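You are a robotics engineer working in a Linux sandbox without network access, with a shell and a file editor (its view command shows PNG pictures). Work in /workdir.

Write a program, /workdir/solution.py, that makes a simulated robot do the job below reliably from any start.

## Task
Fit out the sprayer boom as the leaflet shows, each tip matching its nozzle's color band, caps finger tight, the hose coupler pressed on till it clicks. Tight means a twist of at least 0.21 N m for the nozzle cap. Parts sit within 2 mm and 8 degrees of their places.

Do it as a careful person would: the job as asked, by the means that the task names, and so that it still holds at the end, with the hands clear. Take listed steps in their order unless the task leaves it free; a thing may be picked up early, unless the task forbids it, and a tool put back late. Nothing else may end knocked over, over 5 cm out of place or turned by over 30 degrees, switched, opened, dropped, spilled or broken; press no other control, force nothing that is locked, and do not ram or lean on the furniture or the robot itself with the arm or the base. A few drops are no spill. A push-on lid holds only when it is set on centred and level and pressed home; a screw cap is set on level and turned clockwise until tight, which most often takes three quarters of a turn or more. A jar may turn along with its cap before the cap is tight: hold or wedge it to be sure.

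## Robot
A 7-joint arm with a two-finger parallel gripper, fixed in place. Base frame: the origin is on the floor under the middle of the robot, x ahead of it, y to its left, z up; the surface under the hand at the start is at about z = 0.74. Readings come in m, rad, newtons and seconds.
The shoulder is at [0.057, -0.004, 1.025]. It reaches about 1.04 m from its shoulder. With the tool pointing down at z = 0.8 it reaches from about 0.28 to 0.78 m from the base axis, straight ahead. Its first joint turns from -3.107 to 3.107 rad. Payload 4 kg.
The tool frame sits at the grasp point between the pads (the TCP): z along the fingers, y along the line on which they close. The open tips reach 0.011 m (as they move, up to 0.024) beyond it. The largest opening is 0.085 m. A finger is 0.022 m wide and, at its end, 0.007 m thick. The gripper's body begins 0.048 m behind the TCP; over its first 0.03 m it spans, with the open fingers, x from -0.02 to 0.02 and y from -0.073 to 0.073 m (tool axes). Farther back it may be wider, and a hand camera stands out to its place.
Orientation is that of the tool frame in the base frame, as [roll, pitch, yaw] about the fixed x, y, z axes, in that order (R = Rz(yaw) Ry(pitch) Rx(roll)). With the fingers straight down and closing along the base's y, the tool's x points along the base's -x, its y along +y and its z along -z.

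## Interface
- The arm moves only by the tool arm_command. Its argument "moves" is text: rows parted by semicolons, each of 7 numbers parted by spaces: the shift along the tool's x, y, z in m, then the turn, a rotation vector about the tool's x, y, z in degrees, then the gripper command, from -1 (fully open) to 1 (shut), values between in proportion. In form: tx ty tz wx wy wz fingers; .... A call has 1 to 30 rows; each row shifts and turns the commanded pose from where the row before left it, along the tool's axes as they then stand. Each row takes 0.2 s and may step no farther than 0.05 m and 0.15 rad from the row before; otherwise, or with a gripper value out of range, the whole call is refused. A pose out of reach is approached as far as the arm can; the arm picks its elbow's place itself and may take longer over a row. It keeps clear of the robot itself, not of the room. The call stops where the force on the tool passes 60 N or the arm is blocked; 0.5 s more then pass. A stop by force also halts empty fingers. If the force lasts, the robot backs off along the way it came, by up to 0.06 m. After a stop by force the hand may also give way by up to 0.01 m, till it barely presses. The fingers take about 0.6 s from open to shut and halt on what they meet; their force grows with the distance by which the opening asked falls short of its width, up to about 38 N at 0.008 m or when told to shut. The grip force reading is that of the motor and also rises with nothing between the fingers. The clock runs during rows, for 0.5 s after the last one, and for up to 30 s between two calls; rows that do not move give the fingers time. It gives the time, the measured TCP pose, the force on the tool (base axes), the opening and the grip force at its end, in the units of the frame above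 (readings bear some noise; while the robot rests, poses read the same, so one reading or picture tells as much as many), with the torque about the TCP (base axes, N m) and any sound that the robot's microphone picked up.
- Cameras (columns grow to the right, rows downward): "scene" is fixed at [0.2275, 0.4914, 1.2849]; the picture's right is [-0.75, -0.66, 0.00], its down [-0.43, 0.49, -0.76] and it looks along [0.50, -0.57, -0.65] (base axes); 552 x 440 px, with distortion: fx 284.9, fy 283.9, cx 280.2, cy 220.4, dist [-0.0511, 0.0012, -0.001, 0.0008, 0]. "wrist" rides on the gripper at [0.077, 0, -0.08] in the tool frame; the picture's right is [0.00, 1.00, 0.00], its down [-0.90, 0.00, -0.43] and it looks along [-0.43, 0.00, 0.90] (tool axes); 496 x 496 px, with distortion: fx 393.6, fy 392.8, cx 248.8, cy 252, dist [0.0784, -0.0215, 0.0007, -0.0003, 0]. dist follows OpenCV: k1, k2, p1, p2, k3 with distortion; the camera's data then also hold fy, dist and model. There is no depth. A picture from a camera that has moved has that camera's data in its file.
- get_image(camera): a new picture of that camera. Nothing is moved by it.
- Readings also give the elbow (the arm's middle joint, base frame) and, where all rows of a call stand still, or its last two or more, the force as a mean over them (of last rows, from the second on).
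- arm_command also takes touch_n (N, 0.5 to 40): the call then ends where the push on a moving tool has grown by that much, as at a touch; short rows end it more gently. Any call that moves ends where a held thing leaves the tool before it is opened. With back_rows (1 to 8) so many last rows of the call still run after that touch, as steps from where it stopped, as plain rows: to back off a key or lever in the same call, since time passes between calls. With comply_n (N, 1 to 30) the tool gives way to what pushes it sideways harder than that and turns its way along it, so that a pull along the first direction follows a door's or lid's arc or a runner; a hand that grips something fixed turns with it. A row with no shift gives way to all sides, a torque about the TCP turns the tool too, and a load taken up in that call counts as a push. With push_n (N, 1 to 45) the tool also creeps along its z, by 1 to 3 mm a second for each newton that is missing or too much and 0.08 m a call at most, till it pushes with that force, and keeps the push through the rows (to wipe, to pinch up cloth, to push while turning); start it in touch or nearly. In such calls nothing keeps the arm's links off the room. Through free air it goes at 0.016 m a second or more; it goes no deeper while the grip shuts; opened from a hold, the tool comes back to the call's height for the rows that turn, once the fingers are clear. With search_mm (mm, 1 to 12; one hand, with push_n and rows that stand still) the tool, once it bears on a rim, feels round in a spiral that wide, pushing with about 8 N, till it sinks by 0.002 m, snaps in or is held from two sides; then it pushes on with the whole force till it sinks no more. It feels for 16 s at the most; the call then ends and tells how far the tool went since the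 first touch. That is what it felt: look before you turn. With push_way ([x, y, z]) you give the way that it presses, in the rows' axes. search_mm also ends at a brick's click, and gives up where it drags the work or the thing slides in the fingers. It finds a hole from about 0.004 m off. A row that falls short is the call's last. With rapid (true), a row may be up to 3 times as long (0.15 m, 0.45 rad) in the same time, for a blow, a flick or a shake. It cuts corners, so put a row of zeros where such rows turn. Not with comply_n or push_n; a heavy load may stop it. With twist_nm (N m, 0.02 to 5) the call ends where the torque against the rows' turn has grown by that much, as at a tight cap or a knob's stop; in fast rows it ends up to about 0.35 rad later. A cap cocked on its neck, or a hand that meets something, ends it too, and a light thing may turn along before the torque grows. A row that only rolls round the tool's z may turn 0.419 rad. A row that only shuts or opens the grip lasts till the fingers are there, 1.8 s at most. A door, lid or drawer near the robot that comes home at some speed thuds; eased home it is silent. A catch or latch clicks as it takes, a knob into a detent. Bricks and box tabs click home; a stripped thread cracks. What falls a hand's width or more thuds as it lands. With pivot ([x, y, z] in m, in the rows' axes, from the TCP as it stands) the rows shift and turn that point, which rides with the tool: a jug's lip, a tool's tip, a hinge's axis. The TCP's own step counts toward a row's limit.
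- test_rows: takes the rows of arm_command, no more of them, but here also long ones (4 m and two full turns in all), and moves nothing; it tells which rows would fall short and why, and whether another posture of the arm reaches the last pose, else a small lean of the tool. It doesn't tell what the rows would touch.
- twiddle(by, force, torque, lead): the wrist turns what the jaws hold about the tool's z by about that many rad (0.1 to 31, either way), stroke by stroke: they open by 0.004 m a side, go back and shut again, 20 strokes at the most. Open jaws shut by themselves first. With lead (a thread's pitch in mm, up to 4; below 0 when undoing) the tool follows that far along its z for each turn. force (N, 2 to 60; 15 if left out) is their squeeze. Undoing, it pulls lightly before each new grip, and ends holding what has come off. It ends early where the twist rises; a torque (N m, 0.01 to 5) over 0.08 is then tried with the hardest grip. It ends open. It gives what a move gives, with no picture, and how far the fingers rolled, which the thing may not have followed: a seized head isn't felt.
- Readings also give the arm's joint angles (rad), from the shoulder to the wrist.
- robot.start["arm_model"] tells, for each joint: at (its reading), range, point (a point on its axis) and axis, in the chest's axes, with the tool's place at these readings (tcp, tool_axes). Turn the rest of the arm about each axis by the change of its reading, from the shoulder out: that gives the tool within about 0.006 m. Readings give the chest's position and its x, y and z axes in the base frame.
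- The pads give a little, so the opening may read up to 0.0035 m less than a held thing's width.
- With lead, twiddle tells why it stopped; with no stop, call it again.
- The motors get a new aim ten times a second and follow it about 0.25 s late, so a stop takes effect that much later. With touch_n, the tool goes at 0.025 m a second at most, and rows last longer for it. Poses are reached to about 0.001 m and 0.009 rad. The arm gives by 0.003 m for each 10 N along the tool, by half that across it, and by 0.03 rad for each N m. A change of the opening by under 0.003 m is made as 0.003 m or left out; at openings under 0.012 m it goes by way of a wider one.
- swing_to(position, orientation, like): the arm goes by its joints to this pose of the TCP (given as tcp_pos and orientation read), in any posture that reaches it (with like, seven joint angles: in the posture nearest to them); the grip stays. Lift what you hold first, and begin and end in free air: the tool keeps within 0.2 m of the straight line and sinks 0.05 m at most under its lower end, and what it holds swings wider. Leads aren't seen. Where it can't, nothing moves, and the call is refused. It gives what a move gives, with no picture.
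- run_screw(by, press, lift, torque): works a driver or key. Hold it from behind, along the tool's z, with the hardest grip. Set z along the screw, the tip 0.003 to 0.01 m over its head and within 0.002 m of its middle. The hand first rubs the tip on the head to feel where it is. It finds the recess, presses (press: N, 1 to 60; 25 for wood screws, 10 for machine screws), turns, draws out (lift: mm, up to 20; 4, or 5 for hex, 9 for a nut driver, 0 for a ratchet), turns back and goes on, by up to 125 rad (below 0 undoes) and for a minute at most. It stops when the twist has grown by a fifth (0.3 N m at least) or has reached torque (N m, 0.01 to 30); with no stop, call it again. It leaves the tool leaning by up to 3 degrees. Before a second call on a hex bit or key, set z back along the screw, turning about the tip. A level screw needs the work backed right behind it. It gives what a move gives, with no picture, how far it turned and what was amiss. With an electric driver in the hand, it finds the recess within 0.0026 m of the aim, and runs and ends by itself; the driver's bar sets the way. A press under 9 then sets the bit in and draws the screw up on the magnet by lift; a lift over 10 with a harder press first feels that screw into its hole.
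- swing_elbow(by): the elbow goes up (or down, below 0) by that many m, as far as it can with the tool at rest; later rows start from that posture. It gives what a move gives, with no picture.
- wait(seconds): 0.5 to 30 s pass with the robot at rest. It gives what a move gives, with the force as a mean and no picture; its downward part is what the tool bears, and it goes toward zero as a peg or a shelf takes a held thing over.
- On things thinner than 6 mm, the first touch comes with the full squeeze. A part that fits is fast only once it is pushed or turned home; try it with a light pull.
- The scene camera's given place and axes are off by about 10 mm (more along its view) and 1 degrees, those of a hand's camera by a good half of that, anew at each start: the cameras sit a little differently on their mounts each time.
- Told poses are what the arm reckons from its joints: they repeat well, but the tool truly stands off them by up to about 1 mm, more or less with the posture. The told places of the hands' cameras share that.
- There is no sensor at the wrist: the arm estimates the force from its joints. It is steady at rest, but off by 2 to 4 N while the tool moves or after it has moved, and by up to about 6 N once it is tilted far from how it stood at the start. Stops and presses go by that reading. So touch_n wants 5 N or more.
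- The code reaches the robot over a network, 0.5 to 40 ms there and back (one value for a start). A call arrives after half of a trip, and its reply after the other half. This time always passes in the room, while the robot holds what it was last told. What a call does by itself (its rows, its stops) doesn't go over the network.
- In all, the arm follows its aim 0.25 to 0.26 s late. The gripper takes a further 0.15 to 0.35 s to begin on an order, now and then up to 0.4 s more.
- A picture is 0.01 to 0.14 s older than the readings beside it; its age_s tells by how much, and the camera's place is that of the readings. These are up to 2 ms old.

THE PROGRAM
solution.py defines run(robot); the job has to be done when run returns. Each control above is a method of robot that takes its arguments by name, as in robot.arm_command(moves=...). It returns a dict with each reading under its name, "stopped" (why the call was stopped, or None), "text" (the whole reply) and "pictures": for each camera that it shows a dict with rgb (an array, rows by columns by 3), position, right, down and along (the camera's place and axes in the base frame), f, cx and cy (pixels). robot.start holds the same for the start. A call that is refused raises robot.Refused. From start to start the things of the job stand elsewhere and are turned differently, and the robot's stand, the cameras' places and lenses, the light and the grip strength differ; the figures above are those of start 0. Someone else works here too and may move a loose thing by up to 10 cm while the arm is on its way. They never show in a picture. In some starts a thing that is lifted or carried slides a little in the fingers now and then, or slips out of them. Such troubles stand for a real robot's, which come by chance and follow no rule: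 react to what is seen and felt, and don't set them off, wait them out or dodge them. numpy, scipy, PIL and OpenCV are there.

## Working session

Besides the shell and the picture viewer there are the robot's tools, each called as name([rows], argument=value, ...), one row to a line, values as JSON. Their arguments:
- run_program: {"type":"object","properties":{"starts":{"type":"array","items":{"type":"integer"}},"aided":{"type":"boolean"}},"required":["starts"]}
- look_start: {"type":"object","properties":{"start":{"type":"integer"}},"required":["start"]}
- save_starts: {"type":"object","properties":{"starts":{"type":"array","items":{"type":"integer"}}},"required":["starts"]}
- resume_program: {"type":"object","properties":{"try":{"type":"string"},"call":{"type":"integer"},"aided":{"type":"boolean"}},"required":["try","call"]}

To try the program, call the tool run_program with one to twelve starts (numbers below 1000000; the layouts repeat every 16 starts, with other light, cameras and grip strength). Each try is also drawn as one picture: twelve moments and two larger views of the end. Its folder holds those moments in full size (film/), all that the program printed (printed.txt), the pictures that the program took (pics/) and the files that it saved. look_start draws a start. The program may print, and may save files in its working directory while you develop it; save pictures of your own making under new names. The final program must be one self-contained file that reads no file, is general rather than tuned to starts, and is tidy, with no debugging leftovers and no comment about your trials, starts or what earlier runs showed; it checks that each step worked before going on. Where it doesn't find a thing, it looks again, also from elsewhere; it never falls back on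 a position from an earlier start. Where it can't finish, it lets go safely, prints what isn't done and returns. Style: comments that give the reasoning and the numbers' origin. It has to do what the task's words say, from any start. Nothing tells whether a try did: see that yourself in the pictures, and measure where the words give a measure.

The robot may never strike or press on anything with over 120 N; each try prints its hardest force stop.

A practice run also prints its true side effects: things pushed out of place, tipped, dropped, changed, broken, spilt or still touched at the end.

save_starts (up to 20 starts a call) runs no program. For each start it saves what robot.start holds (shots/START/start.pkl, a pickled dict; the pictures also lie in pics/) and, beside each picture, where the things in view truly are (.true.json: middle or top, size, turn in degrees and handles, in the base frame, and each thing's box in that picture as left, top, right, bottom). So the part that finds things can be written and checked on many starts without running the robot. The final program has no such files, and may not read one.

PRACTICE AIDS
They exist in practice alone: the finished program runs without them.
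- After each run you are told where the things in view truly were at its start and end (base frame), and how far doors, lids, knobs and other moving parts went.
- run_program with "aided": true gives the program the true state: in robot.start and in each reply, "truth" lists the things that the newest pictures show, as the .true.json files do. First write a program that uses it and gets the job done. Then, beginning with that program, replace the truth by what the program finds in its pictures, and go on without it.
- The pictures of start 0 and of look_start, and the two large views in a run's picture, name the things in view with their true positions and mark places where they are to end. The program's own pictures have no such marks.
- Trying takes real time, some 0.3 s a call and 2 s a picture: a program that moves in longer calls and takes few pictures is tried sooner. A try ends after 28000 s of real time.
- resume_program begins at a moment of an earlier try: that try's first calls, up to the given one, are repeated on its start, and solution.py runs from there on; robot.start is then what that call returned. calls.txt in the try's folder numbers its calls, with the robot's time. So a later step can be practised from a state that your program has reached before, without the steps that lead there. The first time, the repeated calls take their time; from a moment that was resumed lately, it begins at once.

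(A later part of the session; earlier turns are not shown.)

run_program(starts=[1024,1025,1026,1027,1028,1029,1030,1031,1032,1033,1034,1035])

```text
start 1024: the program ran to its end; ended at 1149 s after 501 calls; force stops 0; side effects: none; picture: runs/067_start1024/film.png
truly, at the start (base frame, m): nozzle strainer middle [0.416, 0.317, 0.756], turned -97.0 degrees; sealing washer middle [0.514, 0.279, 0.769], turned -94.0 degrees; red spray tip middle [0.446, 0.166, 0.748], turned 163.0 degrees; nozzle strainer middle [0.505, 0.018, 0.756], turned -42.0 degrees; sealing washer middle [0.511, 0.24, 0.769], turned -94.0 degrees; yellow spray tip middle [0.466, 0.094, 0.748], turned -65.0 degrees; nozzle strainer middle [0.5, 0.455, 0.756], turned -38.0 degrees; sealing washer middle [0.509, 0.2, 0.769], turned -94.0 degrees; blue spray tip middle [0.518, 0.076, 0.748], turned 118.0 degrees; nozzle cap middle [0.423, -0.03, 0.748], turned -149.0 degrees; nozzle cap middle [0.336, 0.036, 0.748], turned 30.0 degrees; nozzle cap middle [0.364, -0.036, 0.748], turned -162.0 degrees; hose coupler middle [0.402, 0.051, 0.755], turned -171.0 degrees
truly, at the end (base frame, m): red spray tip middle [0.59, 0.29, 0.834], turned 154.0 degrees; yellow spray tip middle [0.59, 0.1, 0.834], turned -103.0 degrees; blue spray tip middle [0.59, -0.09, 0.834], turned 18.0 degrees; nozzle cap middle [0.59, 0.29, 0.824], turned 176.0 degrees; nozzle cap middle [0.59, 0.1, 0.824], turned 2.0 degrees; nozzle cap middle [0.59, -0.09, 0.824], turned 126.0 degrees; hose coupler middle [0.59, 0.005, 0.821], turned 135.0 degrees; leaflet middle [0.768, 0.02, 0.873], turned -82.0 degrees; nozzle rack middle [0.515, 0.299, 0.756], turned -94.0 degrees
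The boom is fitted out.

start 1025: the program ran to its end; ended at 1571 s after 669 calls; force stops 0; side effects: none; picture: runs/067_start1025/film.png
truly, at the start (base frame, m): nozzle strainer middle [0.333, -0.627, 0.756], turned 90.0 degrees; sealing washer middle [0.402, -0.554, 0.769], turned 178.0 degrees; red spray tip middle [0.267, -0.527, 0.748], turned 99.0 degrees; nozzle strainer middle [0.224, -0.672, 0.764], turned -135.0 degrees; sealing washer middle [0.362, -0.552, 0.769], turned 178.0 degrees; yellow spray tip middle [0.206, -0.547, 0.748], turned 26.0 degrees; nozzle strainer middle [0.495, -0.494, 0.756], turned 14.0 degrees; sealing washer middle [0.322, -0.55, 0.769], turned 178.0 degrees; blue spray tip middle [0.007, -0.63, 0.748], turned -103.0 degrees; nozzle cap middle [0.4, -0.48, 0.748], turned 161.0 degrees; nozzle cap middle [0.01, -0.566, 0.748], turned -151.0 degrees; nozzle cap middle [0.148, -0.5, 0.748], turned -55.0 degrees; hose coupler middle [0.239, -0.611, 0.755], turned 27.0 degrees; nozzle rack middle [0.422, -0.554, 0.756], turned 178.0 degrees
truly, at the end (base frame, m): red spray tip middle [0.44, -0.69, 0.834], turned 50.0 degrees; yellow spray tip middle [0.25, -0.69, 0.834], turned 19.0 degrees; blue spray tip middle [0.06, -0.69, 0.834], turned -104.0 degrees; nozzle cap middle [0.44, -0.69, 0.824], turned 70.0 degrees; nozzle cap middle [0.06, -0.69, 0.824], turned 152.0 degrees; nozzle cap middle [0.25, -0.69, 0.824], turned -122.0 degrees; hose coupler middle [0.155, -0.69, 0.821], turned 169.0 degrees; nozzle rack middle [0.422, -0.554, 0.756], turned 178.0 degrees; leaflet middle [0.333, -0.897, 0.873], turned 177.0 degrees
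Trying again, since the cap has slid in the fingers.
Trying again, since the washer is not on its seat.
Trying again, since the coupler did not come up.
Trying again, since the coupler did not go onto its seat.
The boom is fitted out.

start 1026: the program ran to its end; ended at 1137 s after 494 calls; force stops 0; side effects: none; picture: runs/067_start1026/film.png
truly, at the start (base frame, m): nozzle strainer middle [0.478, 0.259, 0.756], turned -36.0 degrees; sealing washer middle [0.612, 0.322, 0.769], turned -108.0 degrees; red spray tip middle [0.52, -0.082, 0.748], turned -172.0 degrees; nozzle strainer middle [0.557, 0.162, 0.756], turned -33.0 degrees; sealing washer middle [0.599, 0.284, 0.769], turned -108.0 degrees; yellow spray tip middle [0.61, -0.038, 0.748], turned -82.0 degrees; nozzle strainer middle [0.493, 0.329, 0.756], turned -11.0 degrees; sealing washer middle [0.587, 0.246, 0.769], turned -108.0 degrees; blue spray tip middle [0.553, -0.134, 0.748], turned -134.0 degrees; nozzle cap middle [0.488, -0.181, 0.748], turned -136.0 degrees; nozzle cap middle [0.484, 0.114, 0.748], turned 13.0 degrees; nozzle cap middle [0.693, -0.208, 0.748], turned 24.0 degrees; hose coupler middle [0.641, 0.108, 0.755], turned 66.0 degrees
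truly, at the end (base frame, m): red spray tip middle [0.691, 0.29, 0.834], turned -149.0 degrees; yellow spray tip middle [0.69, 0.1, 0.834], turned -89.0 degrees; blue spray tip middle [0.69, -0.09, 0.834], turned -134.0 degrees; nozzle cap middle [0.69, -0.09, 0.824], turned -169.0 degrees; nozzle cap middle [0.69, 0.29, 0.824], turned -54.0 degrees; nozzle cap middle [0.69, 0.1, 0.824], turned -1.0 degrees; hose coupler middle [0.69, 0.005, 0.821], turned 136.0 degrees; leaflet middle [0.915, 0.054, 0.873], turned -92.0 degrees; nozzle rack middle [0.617, 0.341, 0.756], turned -108.0 degrees
The boom is fitted out.

start 1027: the program ran to its end; ended at 1357 s after 472 calls; force stops 0; side effects: none; picture: runs/067_start1027/film.png
truly, at the start (base frame, m): nozzle strainer middle [0.719, 0.443, 0.756], turned 19.0 degrees; sealing washer middle [0.646, 0.339, 0.769], turned -96.0 degrees; red spray tip middle [0.634, 0.133, 0.748], turned -163.0 degrees; nozzle strainer middle [0.626, 0.2, 0.756], turned 107.0 degrees; sealing washer middle [0.642, 0.299, 0.769], turned -96.0 degrees; yellow spray tip middle [0.517, 0.254, 0.748], turned 151.0 degrees; nozzle strainer middle [0.543, 0.419, 0.756], turned 114.0 degrees; sealing washer middle [0.638, 0.259, 0.769], turned -96.0 degrees; blue spray tip middle [0.537, 0.012, 0.748], turned -98.0 degrees; nozzle cap middle [0.581, 0.066, 0.748], turned 178.0 degrees; nozzle cap middle [0.554, -0.097, 0.748], turned -163.0 degrees; nozzle cap middle [0.579, 0.13, 0.748], turned -128.0 degrees; hose coupler middle [0.65, -0.162, 0.755], turned 173.0 degrees
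truly, at the end (base frame, m): nozzle strainer middle [0.739, -0.04, 0.806], turned 7.0 degrees; red spray tip middle [0.74, 0.34, 0.834], turned -155.0 degrees; sealing washer middle [0.882, 0.04, 0.748], turned -71.0 degrees; yellow spray tip middle [0.517, 0.254, 0.748], turned 151.0 degrees; nozzle strainer middle [0.739, 0.15, 0.806], turned 147.0 degrees; blue spray tip middle [0.537, 0.012, 0.748], turned -98.0 degrees; nozzle cap middle [0.581, 0.066, 0.748], turned 178.0 degrees; nozzle cap middle [0.74, 0.34, 0.824], turned 133.0 degrees; nozzle cap middle [0.579, 0.13, 0.748], turned -128.0 degrees; hose coupler middle [0.65, -0.162, 0.755], turned 173.0 degrees; nozzle rack middle [0.648, 0.358, 0.756], turned -96.0 degrees; leaflet middle [0.964, 0.158, 0.873], turned -82.0 degrees
Trying again, since the strainer is not between the pads.
Trying again, since a move ended early (stopped in row 17: the held thing left the tool; the commanded pose is now the measured one).
Trying again, since the washer is not on its seat.
Trying again, since the washer lies where it cannot be taken.
Trying again, since the washer lies where it cannot be taken.
Trying again, since the washer lies where it cannot be taken.
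Trying again, since the washer lies where it cannot be taken.
Trying again, since the washer lies where it cannot be taken.
Trying again, since the washer lies where it cannot be taken.
Trying again, since the washer lies where it cannot be taken.
Giving up, since the washer lies where it cannot be taken. Not done: the washer on the blue nozzle, the washer on the yellow nozzle, the blue tip on the blue nozzle, the yellow tip on the yellow nozzle, the cap on the blue nozzle, the cap on the yellow nozzle, the coupler on the inlet.

start 1028: the program ran to its end; ended at 1288 s after 555 calls; force stops 0; side effects: none; picture: runs/067_start1028/film.png
truly, at the start (base frame, m): nozzle strainer middle [0.554, 0.267, 0.756], turned -104.0 degrees; sealing washer middle [0.642, 0.169, 0.769], turned -82.0 degrees; red spray tip middle [0.558, -0.131, 0.748], turned 177.0 degrees; nozzle strainer middle [0.536, 0.229, 0.756], turned 52.0 degrees; sealing washer middle [0.648, 0.129, 0.769], turned -82.0 degrees; yellow spray tip middle [0.552, 0.0, 0.748], turned -42.0 degrees; nozzle strainer middle [0.71, 0.013, 0.764], turned 9.0 degrees; sealing washer middle [0.654, 0.09, 0.769], turned -82.0 degrees; blue spray tip middle [0.501, -0.28, 0.748], turned 148.0 degrees; nozzle cap middle [0.567, -0.255, 0.748], turned 9.0 degrees; nozzle cap middle [0.601, -0.055, 0.748], turned 6.0 degrees; nozzle cap middle [0.661, -0.047, 0.748], turned 116.0 degrees; hose coupler middle [0.581, -0.195, 0.755], turned 155.0 degrees
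truly, at the end (base frame, m): red spray tip middle [0.74, 0.24, 0.834], turned -151.0 degrees; yellow spray tip middle [0.74, 0.051, 0.834], turned -43.0 degrees; blue spray tip middle [0.74, -0.139, 0.834], turned 158.0 degrees; nozzle cap middle [0.74, 0.05, 0.824], turned 8.0 degrees; nozzle cap middle [0.74, -0.14, 0.824], turned -101.0 degrees; nozzle cap middle [0.74, 0.24, 0.824], turned 48.0 degrees; hose coupler middle [0.74, -0.045, 0.821], turned 117.0 degrees; nozzle rack middle [0.639, 0.188, 0.756], turned -82.0 degrees; leaflet middle [0.987, 0.111, 0.873], turned -79.0 degrees
Trying again, since the cap has slid in the fingers.
The boom is fitted out.

start 1029: the program ran to its end; ended at 1225 s after 535 calls; force stops 0; side effects: none; picture: runs/067_start1029/film.png
truly, at the start (base frame, m): nozzle strainer middle [0.627, 0.032, 0.756], turned -167.0 degrees; sealing washer middle [0.566, 0.215, 0.769], turned -92.0 degrees; red spray tip middle [0.524, -0.247, 0.748], turned -144.0 degrees; nozzle strainer middle [0.481, 0.289, 0.756], turned 90.0 degrees; sealing washer middle [0.565, 0.175, 0.769], turned -92.0 degrees; nozzle strainer middle [0.444, 0.196, 0.756], turned 19.0 degrees; blue spray tip middle [0.455, 0.124, 0.748], turned -82.0 degrees; nozzle cap middle [0.47, -0.093, 0.748], turned -145.0 degrees; nozzle cap middle [0.636, 0.182, 0.748], turned 141.0 degrees; nozzle cap middle [0.602, -0.201, 0.748], turned 79.0 degrees; hose coupler middle [0.552, 0.007, 0.755], turned -136.0 degrees; nozzle rack middle [0.567, 0.235, 0.756], turned -92.0 degrees
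truly, at the end (base frame, m): red spray tip middle [0.69, 0.241, 0.834], turned -106.0 degrees; yellow spray tip middle [0.69, 0.05, 0.834], turned 20.0 degrees; blue spray tip middle [0.69, -0.139, 0.834], turned -121.0 degrees; nozzle cap middle [0.69, 0.24, 0.824], turned -171.0 degrees; nozzle cap middle [0.69, 0.05, 0.824], turned 84.0 degrees; nozzle cap middle [0.69, -0.14, 0.824], turned 26.0 degrees; hose coupler middle [0.69, -0.045, 0.821], turned 115.0 degrees; nozzle rack middle [0.567, 0.235, 0.756], turned -92.0 degrees; leaflet middle [0.926, 0.062, 0.873], turned -79.0 degrees
The boom is fitted out.

start 1030: the program ran to its end; ended at 1052 s after 470 calls; force stops 0; side effects: none; picture: runs/067_start1030/film.png
truly, at the start (base frame, m): nozzle strainer middle [0.555, 0.542, 0.756], turned -102.0 degrees; red spray tip middle [0.501, 0.111, 0.748], turned -137.0 degrees; nozzle strainer middle [0.404, 0.277, 0.756], turned 123.0 degrees; yellow spray tip middle [0.398, 0.073, 0.748], turned 98.0 degrees; nozzle strainer middle [0.448, 0.257, 0.756], turned 102.0 degrees; blue spray tip middle [0.447, 0.079, 0.748], turned 65.0 degrees; nozzle cap middle [0.594, -0.116, 0.748], turned -117.0 degrees; nozzle cap middle [0.416, -0.007, 0.748], turned 25.0 degrees; nozzle cap middle [0.463, 0.175, 0.748], turned -114.0 degrees; hose coupler middle [0.491, -0.086, 0.755], turned 43.0 degrees; leaflet middle [0.845, 0.126, 0.873], turned -105.0 degrees
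truly, at the end (base frame, m): red spray tip middle [0.64, 0.391, 0.834], turned -126.0 degrees; yellow spray tip middle [0.64, 0.2, 0.834], turned 92.0 degrees; blue spray tip middle [0.64, 0.01, 0.834], turned 38.0 degrees; nozzle cap middle [0.64, 0.2, 0.824], turned -134.0 degrees; nozzle cap middle [0.64, 0.01, 0.824], turned -17.0 degrees; nozzle cap middle [0.64, 0.39, 0.824], turned -171.0 degrees; hose coupler middle [0.64, 0.105, 0.821], turned 150.0 degrees; nozzle rack middle [0.52, 0.36, 0.756], turned -82.0 degrees; leaflet middle [0.845, 0.126, 0.873], turned -105.0 degrees
The boom is fitted out.

start 1031: the program ran to its end; ended at 1231 s after 532 calls; force stops 0; side effects: none; picture: runs/067_start1031/film.png
truly, at the start (base frame, m): red spray tip middle [0.544, -0.158, 0.748], turned -126.0 degrees; yellow spray tip middle [0.51, -0.03, 0.748], turned 10.0 degrees; blue spray tip middle [0.506, 0.011, 0.748], turned -99.0 degrees; nozzle cap middle [0.607, 0.093, 0.748], turned 122.0 degrees; nozzle cap middle [0.551, 0.016, 0.748], turned -10.0 degrees; nozzle cap middle [0.594, -0.073, 0.748], turned 75.0 degrees; hose coupler middle [0.49, -0.084, 0.755], turned 98.0 degrees; bump knob middle [0.51, -0.42, 0.751], turned -90.0 degrees
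truly, at the end (base frame, m): red spray tip middle [0.69, 0.34, 0.834], turned -89.0 degrees; yellow spray tip middle [0.69, 0.15, 0.834], turned -16.0 degrees; blue spray tip middle [0.691, -0.04, 0.834], turned -67.0 degrees; nozzle cap middle [0.69, 0.15, 0.824], turned 90.0 degrees; nozzle cap middle [0.69, 0.34, 0.824], turned -64.0 degrees; nozzle cap middle [0.69, -0.04, 0.824], turned 41.0 degrees; hose coupler middle [0.69, 0.055, 0.821], turned -16.0 degrees; nozzle rack middle [0.505, 0.242, 0.756], turned -72.0 degrees; leaflet middle [0.875, 0.23, 0.873], turned -94.0 degrees
Trying again, since the coupler is not where it was seen.
Trying again, since the coupler has slid in the fingers.
The boom is fitted out.

start 1032: the program ran to its end; ended at 1105 s after 473 calls; force stops 0; side effects: none; picture: runs/067_start1032/film.png
truly, at the start (base frame, m): nozzle strainer middle [0.598, 0.331, 0.756], turned 125.0 degrees; sealing washer middle [0.52, 0.4, 0.769], turned -90.0 degrees; red spray tip middle [0.435, -0.009, 0.748], turned -44.0 degrees; nozzle strainer middle [0.434, 0.406, 0.756], turned -22.0 degrees; sealing washer middle [0.52, 0.36, 0.769], turned -90.0 degrees; yellow spray tip middle [0.461, 0.207, 0.748], turned 108.0 degrees; nozzle strainer middle [0.61, 0.252, 0.764], turned -30.0 degrees; sealing washer middle [0.52, 0.32, 0.769], turned -90.0 degrees; blue spray tip middle [0.578, 0.451, 0.748], turned 173.0 degrees; nozzle cap middle [0.547, -0.002, 0.748], turned -1.0 degrees; nozzle cap middle [0.457, 0.278, 0.748], turned -133.0 degrees; nozzle cap middle [0.502, -0.08, 0.748], turned -128.0 degrees; hose coupler middle [0.544, 0.104, 0.755], turned -131.0 degrees; bump knob middle [0.46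, -0.32, 0.751], turned -90.0 degrees; wound spool middle [0.55, -0.4, 0.765], turned -90.0 degrees; head cover middle [0.68, -0.38, 0.753], turned -90.0 degrees
truly, at the end (base frame, m): red spray tip middle [0.64, 0.44, 0.834], turned -24.0 degrees; yellow spray tip middle [0.64, 0.25, 0.834], turned 93.0 degrees; blue spray tip middle [0.64, 0.06, 0.834], turned -1.0 degrees; nozzle cap middle [0.64, 0.25, 0.824], turned -28.0 degrees; nozzle cap middle [0.64, 0.44, 0.824], turned 150.0 degrees; nozzle cap middle [0.64, 0.06, 0.824], turned -176.0 degrees; hose coupler middle [0.64, 0.155, 0.821], turned -105.0 degrees; nozzle rack middle [0.52, 0.42, 0.756], turned -90.0 degrees; leaflet middle [0.863, 0.255, 0.873], turned -83.0 degrees
The boom is fitted out.

start 1033: the program ran to its end; ended at 1133 s after 495 calls; force stops 0; side effects: none; picture: runs/067_start1033/film.png
truly, at the start (base frame, m): nozzle strainer middle [0.523, 0.491, 0.756], turned 141.0 degrees; sealing washer middle [0.464, 0.361, 0.769], turned -89.0 degrees; sealing washer middle [0.465, 0.321, 0.769], turned -89.0 degrees; yellow spray tip middle [0.525, 0.353, 0.748], turned 170.0 degrees; nozzle strainer middle [0.388, 0.451, 0.756], turned 52.0 degrees; sealing washer middle [0.465, 0.281, 0.769], turned -89.0 degrees; nozzle cap middle [0.448, 0.089, 0.748], turned -68.0 degrees; nozzle cap middle [0.458, 0.001, 0.748], turned -31.0 degrees; nozzle cap middle [0.379, 0.002, 0.748], turned 90.0 degrees; hose coupler middle [0.356, 0.317, 0.755], turned -95.0 degrees; nozzle rack middle [0.464, 0.381, 0.756], turned -89.0 degrees
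truly, at the end (base frame, m): red spray tip middle [0.59, 0.39, 0.834], turned -119.0 degrees; yellow spray tip middle [0.59, 0.2, 0.834], turned 21.0 degrees; nozzle cap middle [0.59, 0.01, 0.824], turned -176.0 degrees; nozzle cap middle [0.59, 0.2, 0.824], turned -47.0 degrees; nozzle cap middle [0.59, 0.39, 0.824], turned 56.0 degrees; hose coupler middle [0.59, 0.105, 0.821], turned -63.0 degrees; leaflet middle [0.827, 0.112, 0.873], turned -97.0 degrees; nozzle rack middle [0.464, 0.381, 0.756], turned -89.0 degrees
The boom is fitted out.

start 1034: the program ran to its end; ended at 1206 s after 509 calls; force stops 0; side effects: none; picture: runs/067_start1034/film.png
truly, at the start (base frame, m): nozzle strainer middle [0.671, 0.412, 0.756], turned 72.0 degrees; sealing washer middle [0.476, 0.251, 0.769], turned -85.0 degrees; red spray tip middle [0.356, -0.052, 0.748], turned 98.0 degrees; nozzle strainer middle [0.352, 0.254, 0.756], turned -26.0 degrees; sealing washer middle [0.479, 0.211, 0.769], turned -85.0 degrees; yellow spray tip middle [0.487, 0.076, 0.748], turned 158.0 degrees; nozzle strainer middle [0.373, 0.194, 0.756], turned 74.0 degrees; sealing washer middle [0.483, 0.172, 0.769], turned -85.0 degrees; blue spray tip middle [0.534, 0.339, 0.748], turned 167.0 degrees; nozzle cap middle [0.36, 0.06, 0.748], turned -177.0 degrees; nozzle cap middle [0.613, -0.147, 0.748], turned -142.0 degrees; nozzle cap middle [0.436, -0.164, 0.748], turned 144.0 degrees; hose coupler middle [0.488, -0.025, 0.755], turned 36.0 degrees; nozzle rack middle [0.474, 0.271, 0.756], turned -85.0 degrees
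truly, at the end (base frame, m): red spray tip middle [0.59, 0.34, 0.834], turned 134.0 degrees; yellow spray tip middle [0.59, 0.15, 0.834], turned 169.0 degrees; blue spray tip middle [0.59, -0.04, 0.834], turned -22.0 degrees; nozzle cap middle [0.59, -0.04, 0.824], turned 102.0 degrees; nozzle cap middle [0.59, 0.15, 0.824], turned -166.0 degrees; nozzle cap middle [0.59, 0.34, 0.824], turned 154.0 degrees; hose coupler middle [0.59, 0.055, 0.821], turned 121.0 degrees; nozzle rack middle [0.474, 0.271, 0.756], turned -85.0 degrees; leaflet middle [0.809, 0.271, 0.873], turned -92.0 degrees
Trying again, since the yellow tip is not where it was seen.
The boom is fitted out.

start 1035: the program ran to its end; ended at 1346 s after 490 calls; force stops 0; side effects: none; picture: runs/067_start1035/film.png
truly, at the start (base frame, m): yellow spray tip middle [0.554, -0.004, 0.748], turned 151.0 degrees; nozzle strainer middle [0.654, 0.139, 0.756], turned -46.0 degrees; blue spray tip middle [0.535, 0.062, 0.748], turned 131.0 degrees; nozzle cap middle [0.671, -0.053, 0.748], turned -167.0 degrees; nozzle cap middle [0.527, 0.307, 0.748], turned 45.0 degrees; nozzle cap middle [0.511, 0.127, 0.748], turned 122.0 degrees; hose coupler middle [0.637, 0.196, 0.755], turned -95.0 degrees; bump knob middle [0.56, -0.37, 0.751], turned -90.0 degrees
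truly, at the end (base frame, m): nozzle strainer middle [0.74, 0.2, 0.806], turned 164.0 degrees; red spray tip middle [0.74, 0.39, 0.834], turned 26.0 degrees; sealing washer middle [0.852, 0.429, 0.749], turned 85.0 degrees; yellow spray tip middle [0.554, -0.004, 0.748], turned 151.0 degrees; nozzle strainer middle [0.739, 0.01, 0.806], turned 2.0 degrees; sealing washer middle [0.635, 0.287, 0.769], turned -87.0 degrees; blue spray tip middle [0.535, 0.062, 0.748], turned 131.0 degrees; nozzle cap middle [0.671, -0.053, 0.748], turned -167.0 degrees; nozzle cap middle [0.74, 0.39, 0.824], turned -65.0 degrees; nozzle cap middle [0.511, 0.127, 0.748], turned 122.0 degrees; hose coupler middle [0.637, 0.196, 0.755], turned -95.0 degrees; nozzle rack middle [0.63, 0.387, 0.756], turned -87.0 degrees; leaflet middle [0.958, 0.203, 0.873], turned -107.0 degrees
Trying again, since the washer is not on its seat.
Trying again, since the washer lies where it cannot be taken.
Trying again, since the washer lies where it cannot be taken.
Trying again, since the washer lies where it cannot be taken.
Trying again, since the washer lies where it cannot be taken.
Trying again, since the washer lies where it cannot be taken.
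Trying again, since the washer lies where it cannot be taken.
Trying again, since the washer lies where it cannot be taken.
Trying again, since the washer lies where it cannot be taken.
Giving up, since the washer lies where it cannot be taken. Not done: the washer on the blue nozzle, the washer on the yellow nozzle, the blue tip on the blue nozzle, the yellow tip on the yellow nozzle, the cap on the blue nozzle, the cap on the yellow nozzle, the coupler on the inlet.
```

```bash
cd /workdir && cp solution.py fallback_067.py && ls -lt exp_*.py | head -30 && cat exp_w10.py && cat exp_w13.py && cat dbg.py
```

```text
-rw-r--r-- 1 agent agent 1597 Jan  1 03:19 exp_unwind2.py
-rw-r--r-- 1 agent agent 1123 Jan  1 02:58 exp_unwind.py
-rw-r--r-- 1 agent agent 1336 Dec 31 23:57 exp_w13.py
-rw-r--r-- 1 agent agent  926 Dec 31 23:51 exp_w12.py
-rw-r--r-- 1 agent agent 2781 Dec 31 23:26 exp_w11.py
-rw-r--r-- 1 agent agent 1113 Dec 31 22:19 exp_w10.py
-rw-r--r-- 1 agent agent  961 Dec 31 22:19 exp_log.py
-rw-r--r-- 1 agent agent 2017 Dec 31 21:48 exp_w9.py
-rw-r--r-- 1 agent agent 2284 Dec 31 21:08 exp_w8.py
-rw-r--r-- 1 agent agent 2317 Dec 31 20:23 exp_w5.py
-rw-r--r-- 1 agent agent 2191 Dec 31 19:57 exp_w7.py
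-rw-r--r-- 1 agent agent 2168 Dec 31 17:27 exp_w6.py
-rw-r--r-- 1 agent agent  454 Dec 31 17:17 exp_q.py
-rw-r--r-- 1 agent agent 1447 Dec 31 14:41 exp_cap.py
-rw-r--r-- 1 agent agent 2168 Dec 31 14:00 exp_w4.py
-rw-r--r-- 1 agent agent 1814 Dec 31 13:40 exp_w3.py
-rw-r--r-- 1 agent agent  439 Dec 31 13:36 exp_rel.py
-rw-r--r-- 1 agent agent 1979 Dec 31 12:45 exp_rows.py
-rw-r--r-- 1 agent agent  935 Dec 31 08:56 exp_drop.py
-rw-r--r-- 1 agent agent  504 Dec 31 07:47 exp_w.py
-rw-r--r-- 1 agent agent 1421 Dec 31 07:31 exp_w2.py
-rw-r--r-- 1 agent agent 1047 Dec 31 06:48 exp_r.py
-rw-r--r-- 1 agent agent   52 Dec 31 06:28 exp_s.py
-rw-r--r-- 1 agent agent 1419 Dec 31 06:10 exp_m4.py
-rw-r--r-- 1 agent agent 1028 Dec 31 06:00 exp_m3.py
-rw-r--r-- 1 agent agent 2344 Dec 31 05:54 exp_m2.py
-rw-r--r-- 1 agent agent 1926 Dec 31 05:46 exp_m1.py
-rw-r--r-- 1 agent agent 1340 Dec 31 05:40 exp_survey.py

_let_go = Fitter.let_go
def let_go(F, opening):
    g = F.grip
    if not (g and g.part.shape is WASHER and F.held.p[2] > F.bench.table + 0.07): return _let_go(F, opening)
    seat = min(F.bench.nozzles.values(), key=lambda n: apart(n.p, F.held.p))
    def last(p):
        T = [t for t in KEPT[-1]["truth"] or [] if apart(np.array(t["centre"]), p) < 0.03]
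        return [next((t for t in T if n in t["name"]), None) for n in ("washer", "strainer")]
    F.snap(); a = last(seat.p); stash("release", F, seat, F.held, np.zeros(3), "soft"); o = F.arm.opening
    _let_go(F, opening)
    F.snap(); b = last(seat.p); w = b[0]
    d = [int((y["yaw"] - x["yaw"] + 180) % 360 - 180) if x and y else None for x, y in zip(a, b)]
    note("NOZ", f"tilt{a[0] and a[0]['tilt']} z{a[0] and a[0]['centre'][2]} o{o / MM:.1f}", d, w and (np.round((w["centre"] - seat.p) / MM).astype(int).tolist(), w["tilt"]), b[1] and b[1]["centre"][2], len(KEPT) - 1)
Fitter.let_go = let_go
Fitter.undone = lambda F: [s for s in F.steps if s.part not in F.bench.fitted and s.shape in (STRAINER, WASHER)]
Fitter.stand_back = lambda F: F.rise()

def fast_go(F, opening):
    F.arm.set_opening(opening); F.grip = None; F.rise()
Fitter.let_go = fast_go
_detour = Planner.detour
Planner.detour = lambda P, part, *a: None if P.bench.on_peg(part) else _detour(P, part, *a)

_let_go = Fitter.let_go
def let_go(F, opening):
    g = F.grip
    if not (g and g.part.shape is WASHER and F.held.p[2] > F.bench.table + 0.07): return _let_go(F, opening)
    seat = min(F.bench.nozzles.values(), key=lambda n: apart(n.p, F.held.p))
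    def last(p):
        T = [t for t in KEPT[-1]["truth"] or [] if apart(np.array(t["centre"]), p) < 0.03]
        return [next((t for t in T if n in t["name"]), None) for n in ("washer", "strainer")]
    F.snap(); a = last(seat.p); stash("release", F, seat, F.held, np.zeros(3), "soft"); o = F.arm.opening
    _let_go(F, opening)
    F.snap(); b = last(seat.p); w = b[0]
    d = [int((y["yaw"] - x["yaw"] + 180) % 360 - 180) if x and y else None for x, y in zip(a, b)]
    note("NOZ", f"tilt{a[0] and a[0]['tilt']} z{a[0] and a[0]['centre'][2]} o{o / MM:.1f}", d, w and (np.round((w["centre"] - seat.p) / MM).astype(int).tolist(), w["tilt"]), b[1] and b[1]["centre"][2], len(KEPT) - 1)
Fitter.let_go = let_go
Fitter.undone = lambda F: [s for s in F.steps if s.part not in F.bench.fitted and s.shape in (STRAINER, WASHER)]
Fitter.stand_back = lambda F: F.rise()


import os, pickle, time
np.set_printoptions(suppress=True, precision=4, linewidth=220)
NOTES, KEPT, STASH, T0 = [], [], [], time.time()
LIVE = not os.path.exists('src')
def note(*a):
    s = " ".join(f"{x:.3f}" if isinstance(x, (float, np.floating)) else str(x) for x in a)
    NOTES.append(s)
    if LIVE:
        with open('log.txt', 'a') as f: print(s, file=f)
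def plain(b): return b and (b.shape.name, b.p.copy(), b.axis.copy())
def state(F):
    B = F.bench
    return dict(mount=(F.mount.place, F.mount.axes, F.mount.gains), held=F.grip and plain(F.grip.part), wall=time.time() - T0, cpu=time.process_time(), t=F.arm.reading['t'],
                bench=B and dict(middle=B.middle, outward=B.outward, nozzles={k: plain(v) for k, v in B.nozzles.items()}, inlet=plain(B.inlet), leaflet=B.leaflet, rack=B.rack,
                                 loose=[plain(b) for b in B.loose], fitted=[plain(b) for b in B.fitted]))
def dump():
    if LIVE: pickle.dump((KEPT, STASH), open('kept.pkl', 'wb'))
def keep(F, r):
    import inspect
    KEPT.append(dict(cam={k: v for k, v in r['pictures']['wrist'].items() if k != 'rgb'}, p=F.arm.p, axes=F.arm.axes, opening=F.arm.opening, truth=r.get('truth'), keys=list(r),
                     q=F.arm.reading['joint angles'], who=[f.function for f in inspect.stack(0)[2:6]], **state(F)))
    dump()
def stash(tag, F, *more):
    STASH.append(dict(tag=tag, n=len(KEPT), more=[plain(m) if isinstance(m, Body) else m for m in more], **state(F))); dump()
def print(*a, file=None):
    import builtins
    if file or not LIVE: builtins.print(*a, file=file)
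    else: note("PRINT", *a)
```

```bash
cd /workdir && cat src/35_solids.py && sed -n 1,140p src/50_bench.py
```

```text
# ------------------------------------------------------------------ shapes

class Shape:
    """A solid of revolution. Its section runs as (radius, height, paint of the
    next face) in mm from the foot outward, up and back in."""

    def __init__(self, name, section):
        self.name = name
        self.section = np.array([corner[:2] for corner in section], float) * MM
        self.paints = np.array([corner[2] for corner in section[:-1]] + [""])
        self.radius, self.height = self.section.max(axis=0)


def tip_shape(colour):
    return Shape(f"{colour} tip", [
        (0, 0, colour), (8.8, 0, colour), (8.8, 2.3, colour), (6, 2.3, colour), (6, 13, colour),
        (4.3, 16.2, colour), (2.15, 16.2, "steel"), (0, 16.2)])


def nozzle_shape(colour):
    return Shape(f"{colour} nozzle", [
        (0, -37.1, colour), (12.65, -37.1, colour), (12.65, -23.45, colour), (12.1, -23.45, "black"),
        (12.1, 0, "black"), (10.3, 0, "black"), (9.5, -1, "black"), (9.5, -8, "black"), (7, -8, "black"),
        (7, -36, "black"), (0, -36)])


# All sections were measured in close pictures taken from many sides.
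COLOURS = ("red", "yellow", "blue")
TIPS = {colour: tip_shape(colour) for colour in COLOURS}
# Between the fingers, lit only from the wood, blue looks black.
SHADED = {TIPS["blue"]: tip_shape("black")}
NOZZLES = {colour: nozzle_shape(colour) for colour in COLOURS}
STRAINER = Shape("strainer", [
    (0, 0, "steel"), (4.3, 0, "steel"), (5.2, 1.5, "steel"), (5.2, 30, "white"), (8.65, 30, "white"),
    (8.65, 32, "white"), (3.4, 32, "black"), (0, 32)])
WASHER = Shape("washer", [
    (3.8, 0, "orange"), (8.6, 0, "orange"), (8.6, 3.8, "orange"), (3.8, 3.8, "orange"), (3.8, 0)])
CAP = Shape("cap", [(0, 0, "black"), (16.8, 0, "black"), (16.8, 16, "black"), (0, 16)])
# Its holes are black on black and show too faintly to place it by, but they tell which way up it is.
HOLLOW_CAP = Shape("cap", [
    (13, 0, "white"), (16.8, 0, "white"), (16.8, 16, "white"), (6.4, 16, "steel"), (6.4, 13, "steel"),
    (13, 13, "steel"), (13, 0)])
COUPLER = Shape("coupler", [
    (0, 20, "green"), (8.5, 20, "green"), (8.5, 2, "green"), (10.5, 0, "green"), (15.7, 0, "green"),
    (15.7, 27, "green"), (10.6, 32.8, "green"), (5.7, 32.8, "brass"), (5.7, 49.8, "brass"), (0, 49.8)])
INLET = Shape("inlet", [
    (0, -8.5, "black"), (7.9, -8.5, "black"), (7.9, -6.5, "brass"), (7.9, -3.6, "brass"), (6.2, 0, "brass"),
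    (4.4, 0, "black"), (0, 0)])


class Body:
    """A shape at a place: p is the section's origin, the last of axes its axis."""

    def __init__(self, shape, p, axis=UP):
        self.shape, self.p = shape, np.array(p, float)
        self.axes = turn(angle_between(UP, axis) * direction(bearing(axis) + np.pi / 2))

    @property
    def axis(self):
        return self.axes[:, 2]

    def at(self, height):
        return self.p + height * self.axis

    @property
    def middle(self):
        return self.at(self.shape.height / 2)

    @property
    def lying(self):
        return abs(self.axis[2]) < np.cos(10 * DEG)

    @property
    def bottom(self):
        return self.p[2] + (self.shape.section @ [-np.hypot(*self.axis[:2]), self.axis[2]]).min()

    def carried(self, p=np.zeros(3), axes=np.eye(3)):
        """A copy, taken from the axes of a tool at this pose to the base frame."""
        return Body(self.shape, p + axes @ self.p, axes @ self.axis)

    def squash(self, way, share):
        """Makes the body narrower along a unit vector."""
        self.axes = self.axes - (1 - share) * np.outer(way, way @ self.axes)

    def local(self, vectors):
        return vectors @ np.linalg.inv(self.axes).T

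    def hit(self, eye, points):
        """Where lines of sight first meet the body, as a share of the way to
        the points (infinite for a miss), and the paint there."""
        origin, rays = self.local(eye - self.p), self.local(points - eye) + 1e-9
        (r, z), (dr, dz) = self.shape.section[:-1].T, np.diff(self.shape.section, axis=0).T
        # A share s along a face's section is met at t0 + s * dt; the radii
        # of ray and face agree at the roots of a quadratic in s.
        t0, dt = (z - origin[2]) / rays[:, 2:], dz / rays[:, 2:]
        x, y = origin[0] + t0 * rays[:, :1], origin[1] + t0 * rays[:, 1:2]
        dx, dy = dt * rays[:, :1], dt * rays[:, 1:2]
        a, b, c = dx * dx + dy * dy - dr * dr, x * dx + y * dy - r * dr, x * x + y * y - r * r
        with np.errstate(invalid="ignore", divide="ignore"):
            s = (np.multiply.outer([-1, 1], np.sqrt(b * b - a * c)) - b) / a
        t = np.where((s >= 0) & (s <= 1), t0 + s * dt, np.inf).min(axis=0)
        first = t.min(axis=1)
        return first, self.shape.paints[np.where(np.isfinite(first), t.argmin(axis=1), -1)]

    def hides(self, eye, points):
        return (1 - self.hit(eye, points)[0]) * np.linalg.norm(points - eye, axis=1) > 0.7 * MM

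    def outline(self, eye, others=()):
        """The visible borders of its paints in body axes: points, tangents and
        the paint that ends there."""
        origin = self.local(eye - self.p)
        section = self.shape.section
        points, tangents = [], []
        for r, z in np.unique(section[section[:, 0] > 0], axis=0):
            angles = np.linspace(0, 2 * np.pi, int(r / MM * 4), endpoint=False)
            ring = np.c_[np.cos(angles), np.sin(angles), 0 * angles]
            points.append(r * ring + z * UP)
            tangents.append(np.cross(UP, ring))
        for (r, z), (dr, dz) in zip(section, np.diff(section, axis=0)):
            # Sight grazes a cone where it is tangent to the cone's circle at the eye's height.
            cosine = (r + (origin[2] - z) * dr / dz) / np.hypot(*origin[:2]) if dz > 0 else 1
            for side in (-1, 1) if abs(cosine) < 1 else ():
                out = direction(bearing(origin) + side * np.arccos(cosine))
                count = int(dz / (1.5 * MM)) + 1
                s = (np.arange(count)[:, None] + 0.5) / count
                points.append((r + s * dr) * out + (z + s * dz) * UP)
                tangents.append(np.tile(unit(dr * out + dz * UP), (count, 1)))
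        points, tangents = np.concatenate(points), np.concatenate(tangents)
        world = self.p + points @ self.axes.T
        aside = 0.15 * MM * unit(np.cross(tangents @ self.axes.T, world - eye))
        inner, outer = (self.hit(eye, world + side * aside)[1] for side in (-1, 1))
        seen = inner != outer
        for body in (self, *others):
            seen &= ~body.hides(eye, world)
        # Between two paints the more telling one is watched.
        rank = {"": 0, "steel": 1, "white": 2, "black": 3}
        flip = np.array([rank.get(a, 4) < rank.get(b, 4) for a, b in zip(inner, outer)])
        tangents[flip] *= -1
        return points[seen], tangents[seen], np.where(flip, outer, inner)[seen]


# ------------------------------------------------------------------- bench

# The boom and the rack as measured in pictures; heights are above the table.
NOZZLE_SPACING = 0.19
RIM_HEIGHT, INLET_HEIGHT = 88 * MM, 74.7 * MM
PLATE_HALF, RACK_HALF = (0.24, 0.035), (0.125, 0.024)
PLATE_HEIGHT, RACK_HEIGHT, PEG_HEIGHT = 8 * MM, 18 * MM, 27 * MM
PEGS = np.array([-0.10, -0.06, -0.02])      # along the rack; its three holes mirror them
PIPE = Shape("pipe", [(0, -232, "steel"), (11, -232, "steel"), (11, 232, "steel"), (0, 232)])
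BLOCK = Shape("block", [(0, 15, "black"), (18, 15, "black"), (18, 48, "black"), (0, 48)])
# The leaflet's stand: half its width, its height and how far it leans back.
LEAFLET_HALF, LEAFLET_HEIGHT, LEAFLET_LEAN = 0.21, 0.265, 0.135

# Patches of paint by which a shape is sighted: paint, radius and height in mm.
MARKS = {STRAINER: [("white", 8, 31), ("grey", 7, 16)], WASHER: [("orange", 9, 2)], CAP: [("black", 16, 8)],
         COUPLER: [("green", 15, 16), ("brass", 6, 41)], **{TIPS[colour]: [(colour, 8, 6)] for colour in COLOURS}}
# A lying part rests on its widest and its farthest edge, so its axis climbs by these degrees.
LYING_SLOPE = {STRAINER: 7, CAP: 0, COUPLER: 0, WASHER: 0, **{tip: -15 for tip in TIPS.values()}}
STOCK = {**{tip: 1 for tip in TIPS.values()}, WASHER: 3, CAP: 3, COUPLER: 1, STRAINER: 3}
GREEN_PLATE = 0.3         # the plate scores about 0.5, since the pipe hides the rest of it
GOOD_FIT, SURE_FIT = 0.55, 0.75       # a real part fits with about 0.9, a look-alike seldom with 0.5


def sightings(paint, radius, views, masks, grid):
    """Where the views agree on a round patch of a paint, best first. `grid` is
    a level grid that is tried at several heights."""
    step = apart(grid[0, 0], grid[0, 1])
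    spans = apart(table_grid(np.zeros(3), [int(2 * radius / step) * step] * 2, step, 0), np.zeros(3))
    disc, ring = spans < radius, (spans > 1.3 * radius) & (spans < 2 * radius)
    heights, scores = np.array([6, 15, 24, 32, 40]) * MM, []
    for height in heights:
        total, count = np.zeros(grid.shape[:2], np.float32), np.full(grid.shape[:2], 0.5, np.float32)
        for view, mask in zip(views, masks):
            pixels = view.project(grid + height * UP)
            seen = view.shows(pixels, mask)
            total[seen] += np.minimum(view.sample(pixels[seen], view.likeness(paint)), 1)
            count += seen
        scores.append(cv2.filter2D(total / count, -1, disc / disc.sum() - ring / ring.sum()))
    score, level = np.max(scores, axis=0), np.argmax(scores, axis=0)
    peaks = (score == ndimage.maximum_filter(score, len(disc) // 2 + 2)) & (score > 0.1)
    spots = grid[peaks] + np.outer(heights[level[peaks]], UP)
    return spots[np.argsort(-score[peaks])]


def block(centre, top, half=(0, 0), heading=0.0, radius=0.0):
    """An obstacle: a rectangle widened by a radius, solid from its top down."""
    return [*centre[:2], heading, *half, radius, top]


class Bench:
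    """What is known of the things on the table."""

    def __init__(self, middle, heading, shoulder):
        across = direction(heading + np.pi / 2)
        self.middle, self.outward = at_height(middle, TABLE_Z), across * np.sign(across @ (middle - shoulder))
        self.nozzles, self.inlet, self.leaflet, self.rack = {}, None, None, None
        self.hiders = []      # parts of the boom that may stand before a loose part
        self.loose = []
        self.fitted = []
        self.masks = weakref.WeakKeyDictionary()

    @property
    def table(self):
        return self.middle[2]

    @property
    def heading(self):
        return bearing(self.outward) + np.pi / 2

    def at(self, along, behind=0.0, height=0.0):
        return self.middle + along * direction(self.heading) + behind * self.outward + height * UP

    def grid(self):
        return table_grid(self.at(0, -0.08), (0.54, 0.3), 3 * MM, self.table, self.heading)

    def find_boom(self, views):
        """Finds the three nozzles near their likely places, tells their bands'
        colours, and finds the inlet, which stands midway between two of them."""
        tries = {}
        for place, colour in itertools.product((-1, 0, 1), COLOURS):
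            body = Body(NOZZLES[colour], self.at(place * NOZZLE_SPACING, 0, RIM_HEIGHT))
            near = [view for view in views if view.in_frame(view.project(body.p))]
            score = seek(body, near, 12 * MM, 1.5 * MM, heights=np.arange(-6, 7, 3) * MM)
            tries[place, colour] = score * painted(body, near), body
        order = max(itertools.permutations(COLOURS),
                    key=lambda order: sum(tries[key][0] for key in zip((-1, 0, 1), order)))
        note("boom", np.array([score for score, _ in tries.values()]))
        self.nozzles = {colour: tries[place, colour][1] for place, colour in zip((-1, 0, 1), order)}
        first, middle, last = (nozzle.p for nozzle in self.nozzles.values())
        self.inlet = max((Body(INLET, (middle + end) / 2 + (INLET_HEIGHT - RIM_HEIGHT) * UP) for end in (first, last)),
                         key=lambda body: painted(body, views))
        return self.settle_boom(views)

    def settle_boom(self, views):
        """Fits nozzles, inlet and the hand's camera together."""
        seats = [*self.nozzles.values(), self.inlet]
        quality = fit(seats, views, [3, 3, 3, 0, 0, 0], mount=views[0].mount)
        ends = sorted((nozzle.p for nozzle in self.nozzles.values()), key=lambda p: p @ direction(self.heading))
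        self.middle = np.mean(ends, axis=0) - RIM_HEIGHT * UP
        self.outward = unit(np.cross(ends[2] - ends[0], UP))
        self.model_boom()
        off = max(np.linalg.norm(p - self.at(k * NOZZLE_SPACING, 0, RIM_HEIGHT)) for k, p in zip((-1, 0, 1), ends))
        return quality > GOOD_FIT and off < 3 * MM

    def model_boom(self):
        seats = [*self.nozzles.values(), self.inlet]
        self.hiders = [*seats, Body(PIPE, self.at(0, 0, 30.5 * MM), direction(self.heading)),
                       *(Body(BLOCK, at_height(seat.p, self.table)) for seat in seats),
                       *(Body(BLOCK, self.at(along)) for along in (-0.142, 0.142))]

    def find_leaflet(self, views):
        """Looks for the foot of its page: a line with white above it and none before or beside it."""
        side = np.linspace(-LEAFLET_HALF + 0.01, LEAFLET_HALF - 0.01, 21)
        page = [(u, rise * LEAFLET_LEAN, rise * LEAFLET_HEIGHT) for u in side for rise in (0.03, 0.15)]
        around = ([(u, -gap, 0) for u in side for gap in (0.008, 0.03)]
                  + [(u * (LEAFLET_HALF + 0.015), rise * LEAFLET_LEAN, rise * LEAFLET_HEIGHT)
                     for u in (-1, 1) for rise in (0.03, 0.07, 0.11, 0.15)])
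        signs = np.repeat([1, -1], [len(page), len(around)])
        feet = table_grid(self.at(0, 0.14), (0.25, 0.1), 8 * MM, self.table, self.heading)[:, ::2].reshape(-1, 3)
        best = 0.5
        for heading in self.heading + np.pi + np.arange(-30, 31, 2) * DEG:
            points = feet[:, None] + np.array(page + around) @ turn(UP * heading).T
            votes, count = np.zeros(points.shape[:2]), np.full(points.shape[:2], 0.1)
            for view in views:
                pixels = view.project(points)
                seen = view.shows(pixels)
                votes += seen * np.sign(view.sample(pixels, view.likeness("white")) - 0.4)
                count += seen
            score = (votes / count * signs).mean(axis=1)
            if score.max() > best:
                best, self.leaflet = score.max(), (feet[score.argmax()], heading)
        note("leaflet", best)

    def by_leaflet(self, p):
        """Whether p is at the page, whose edges and drawings look a little like parts."""
        if not self.leaflet:
            return False
        foot, heading = self.leaflet
```

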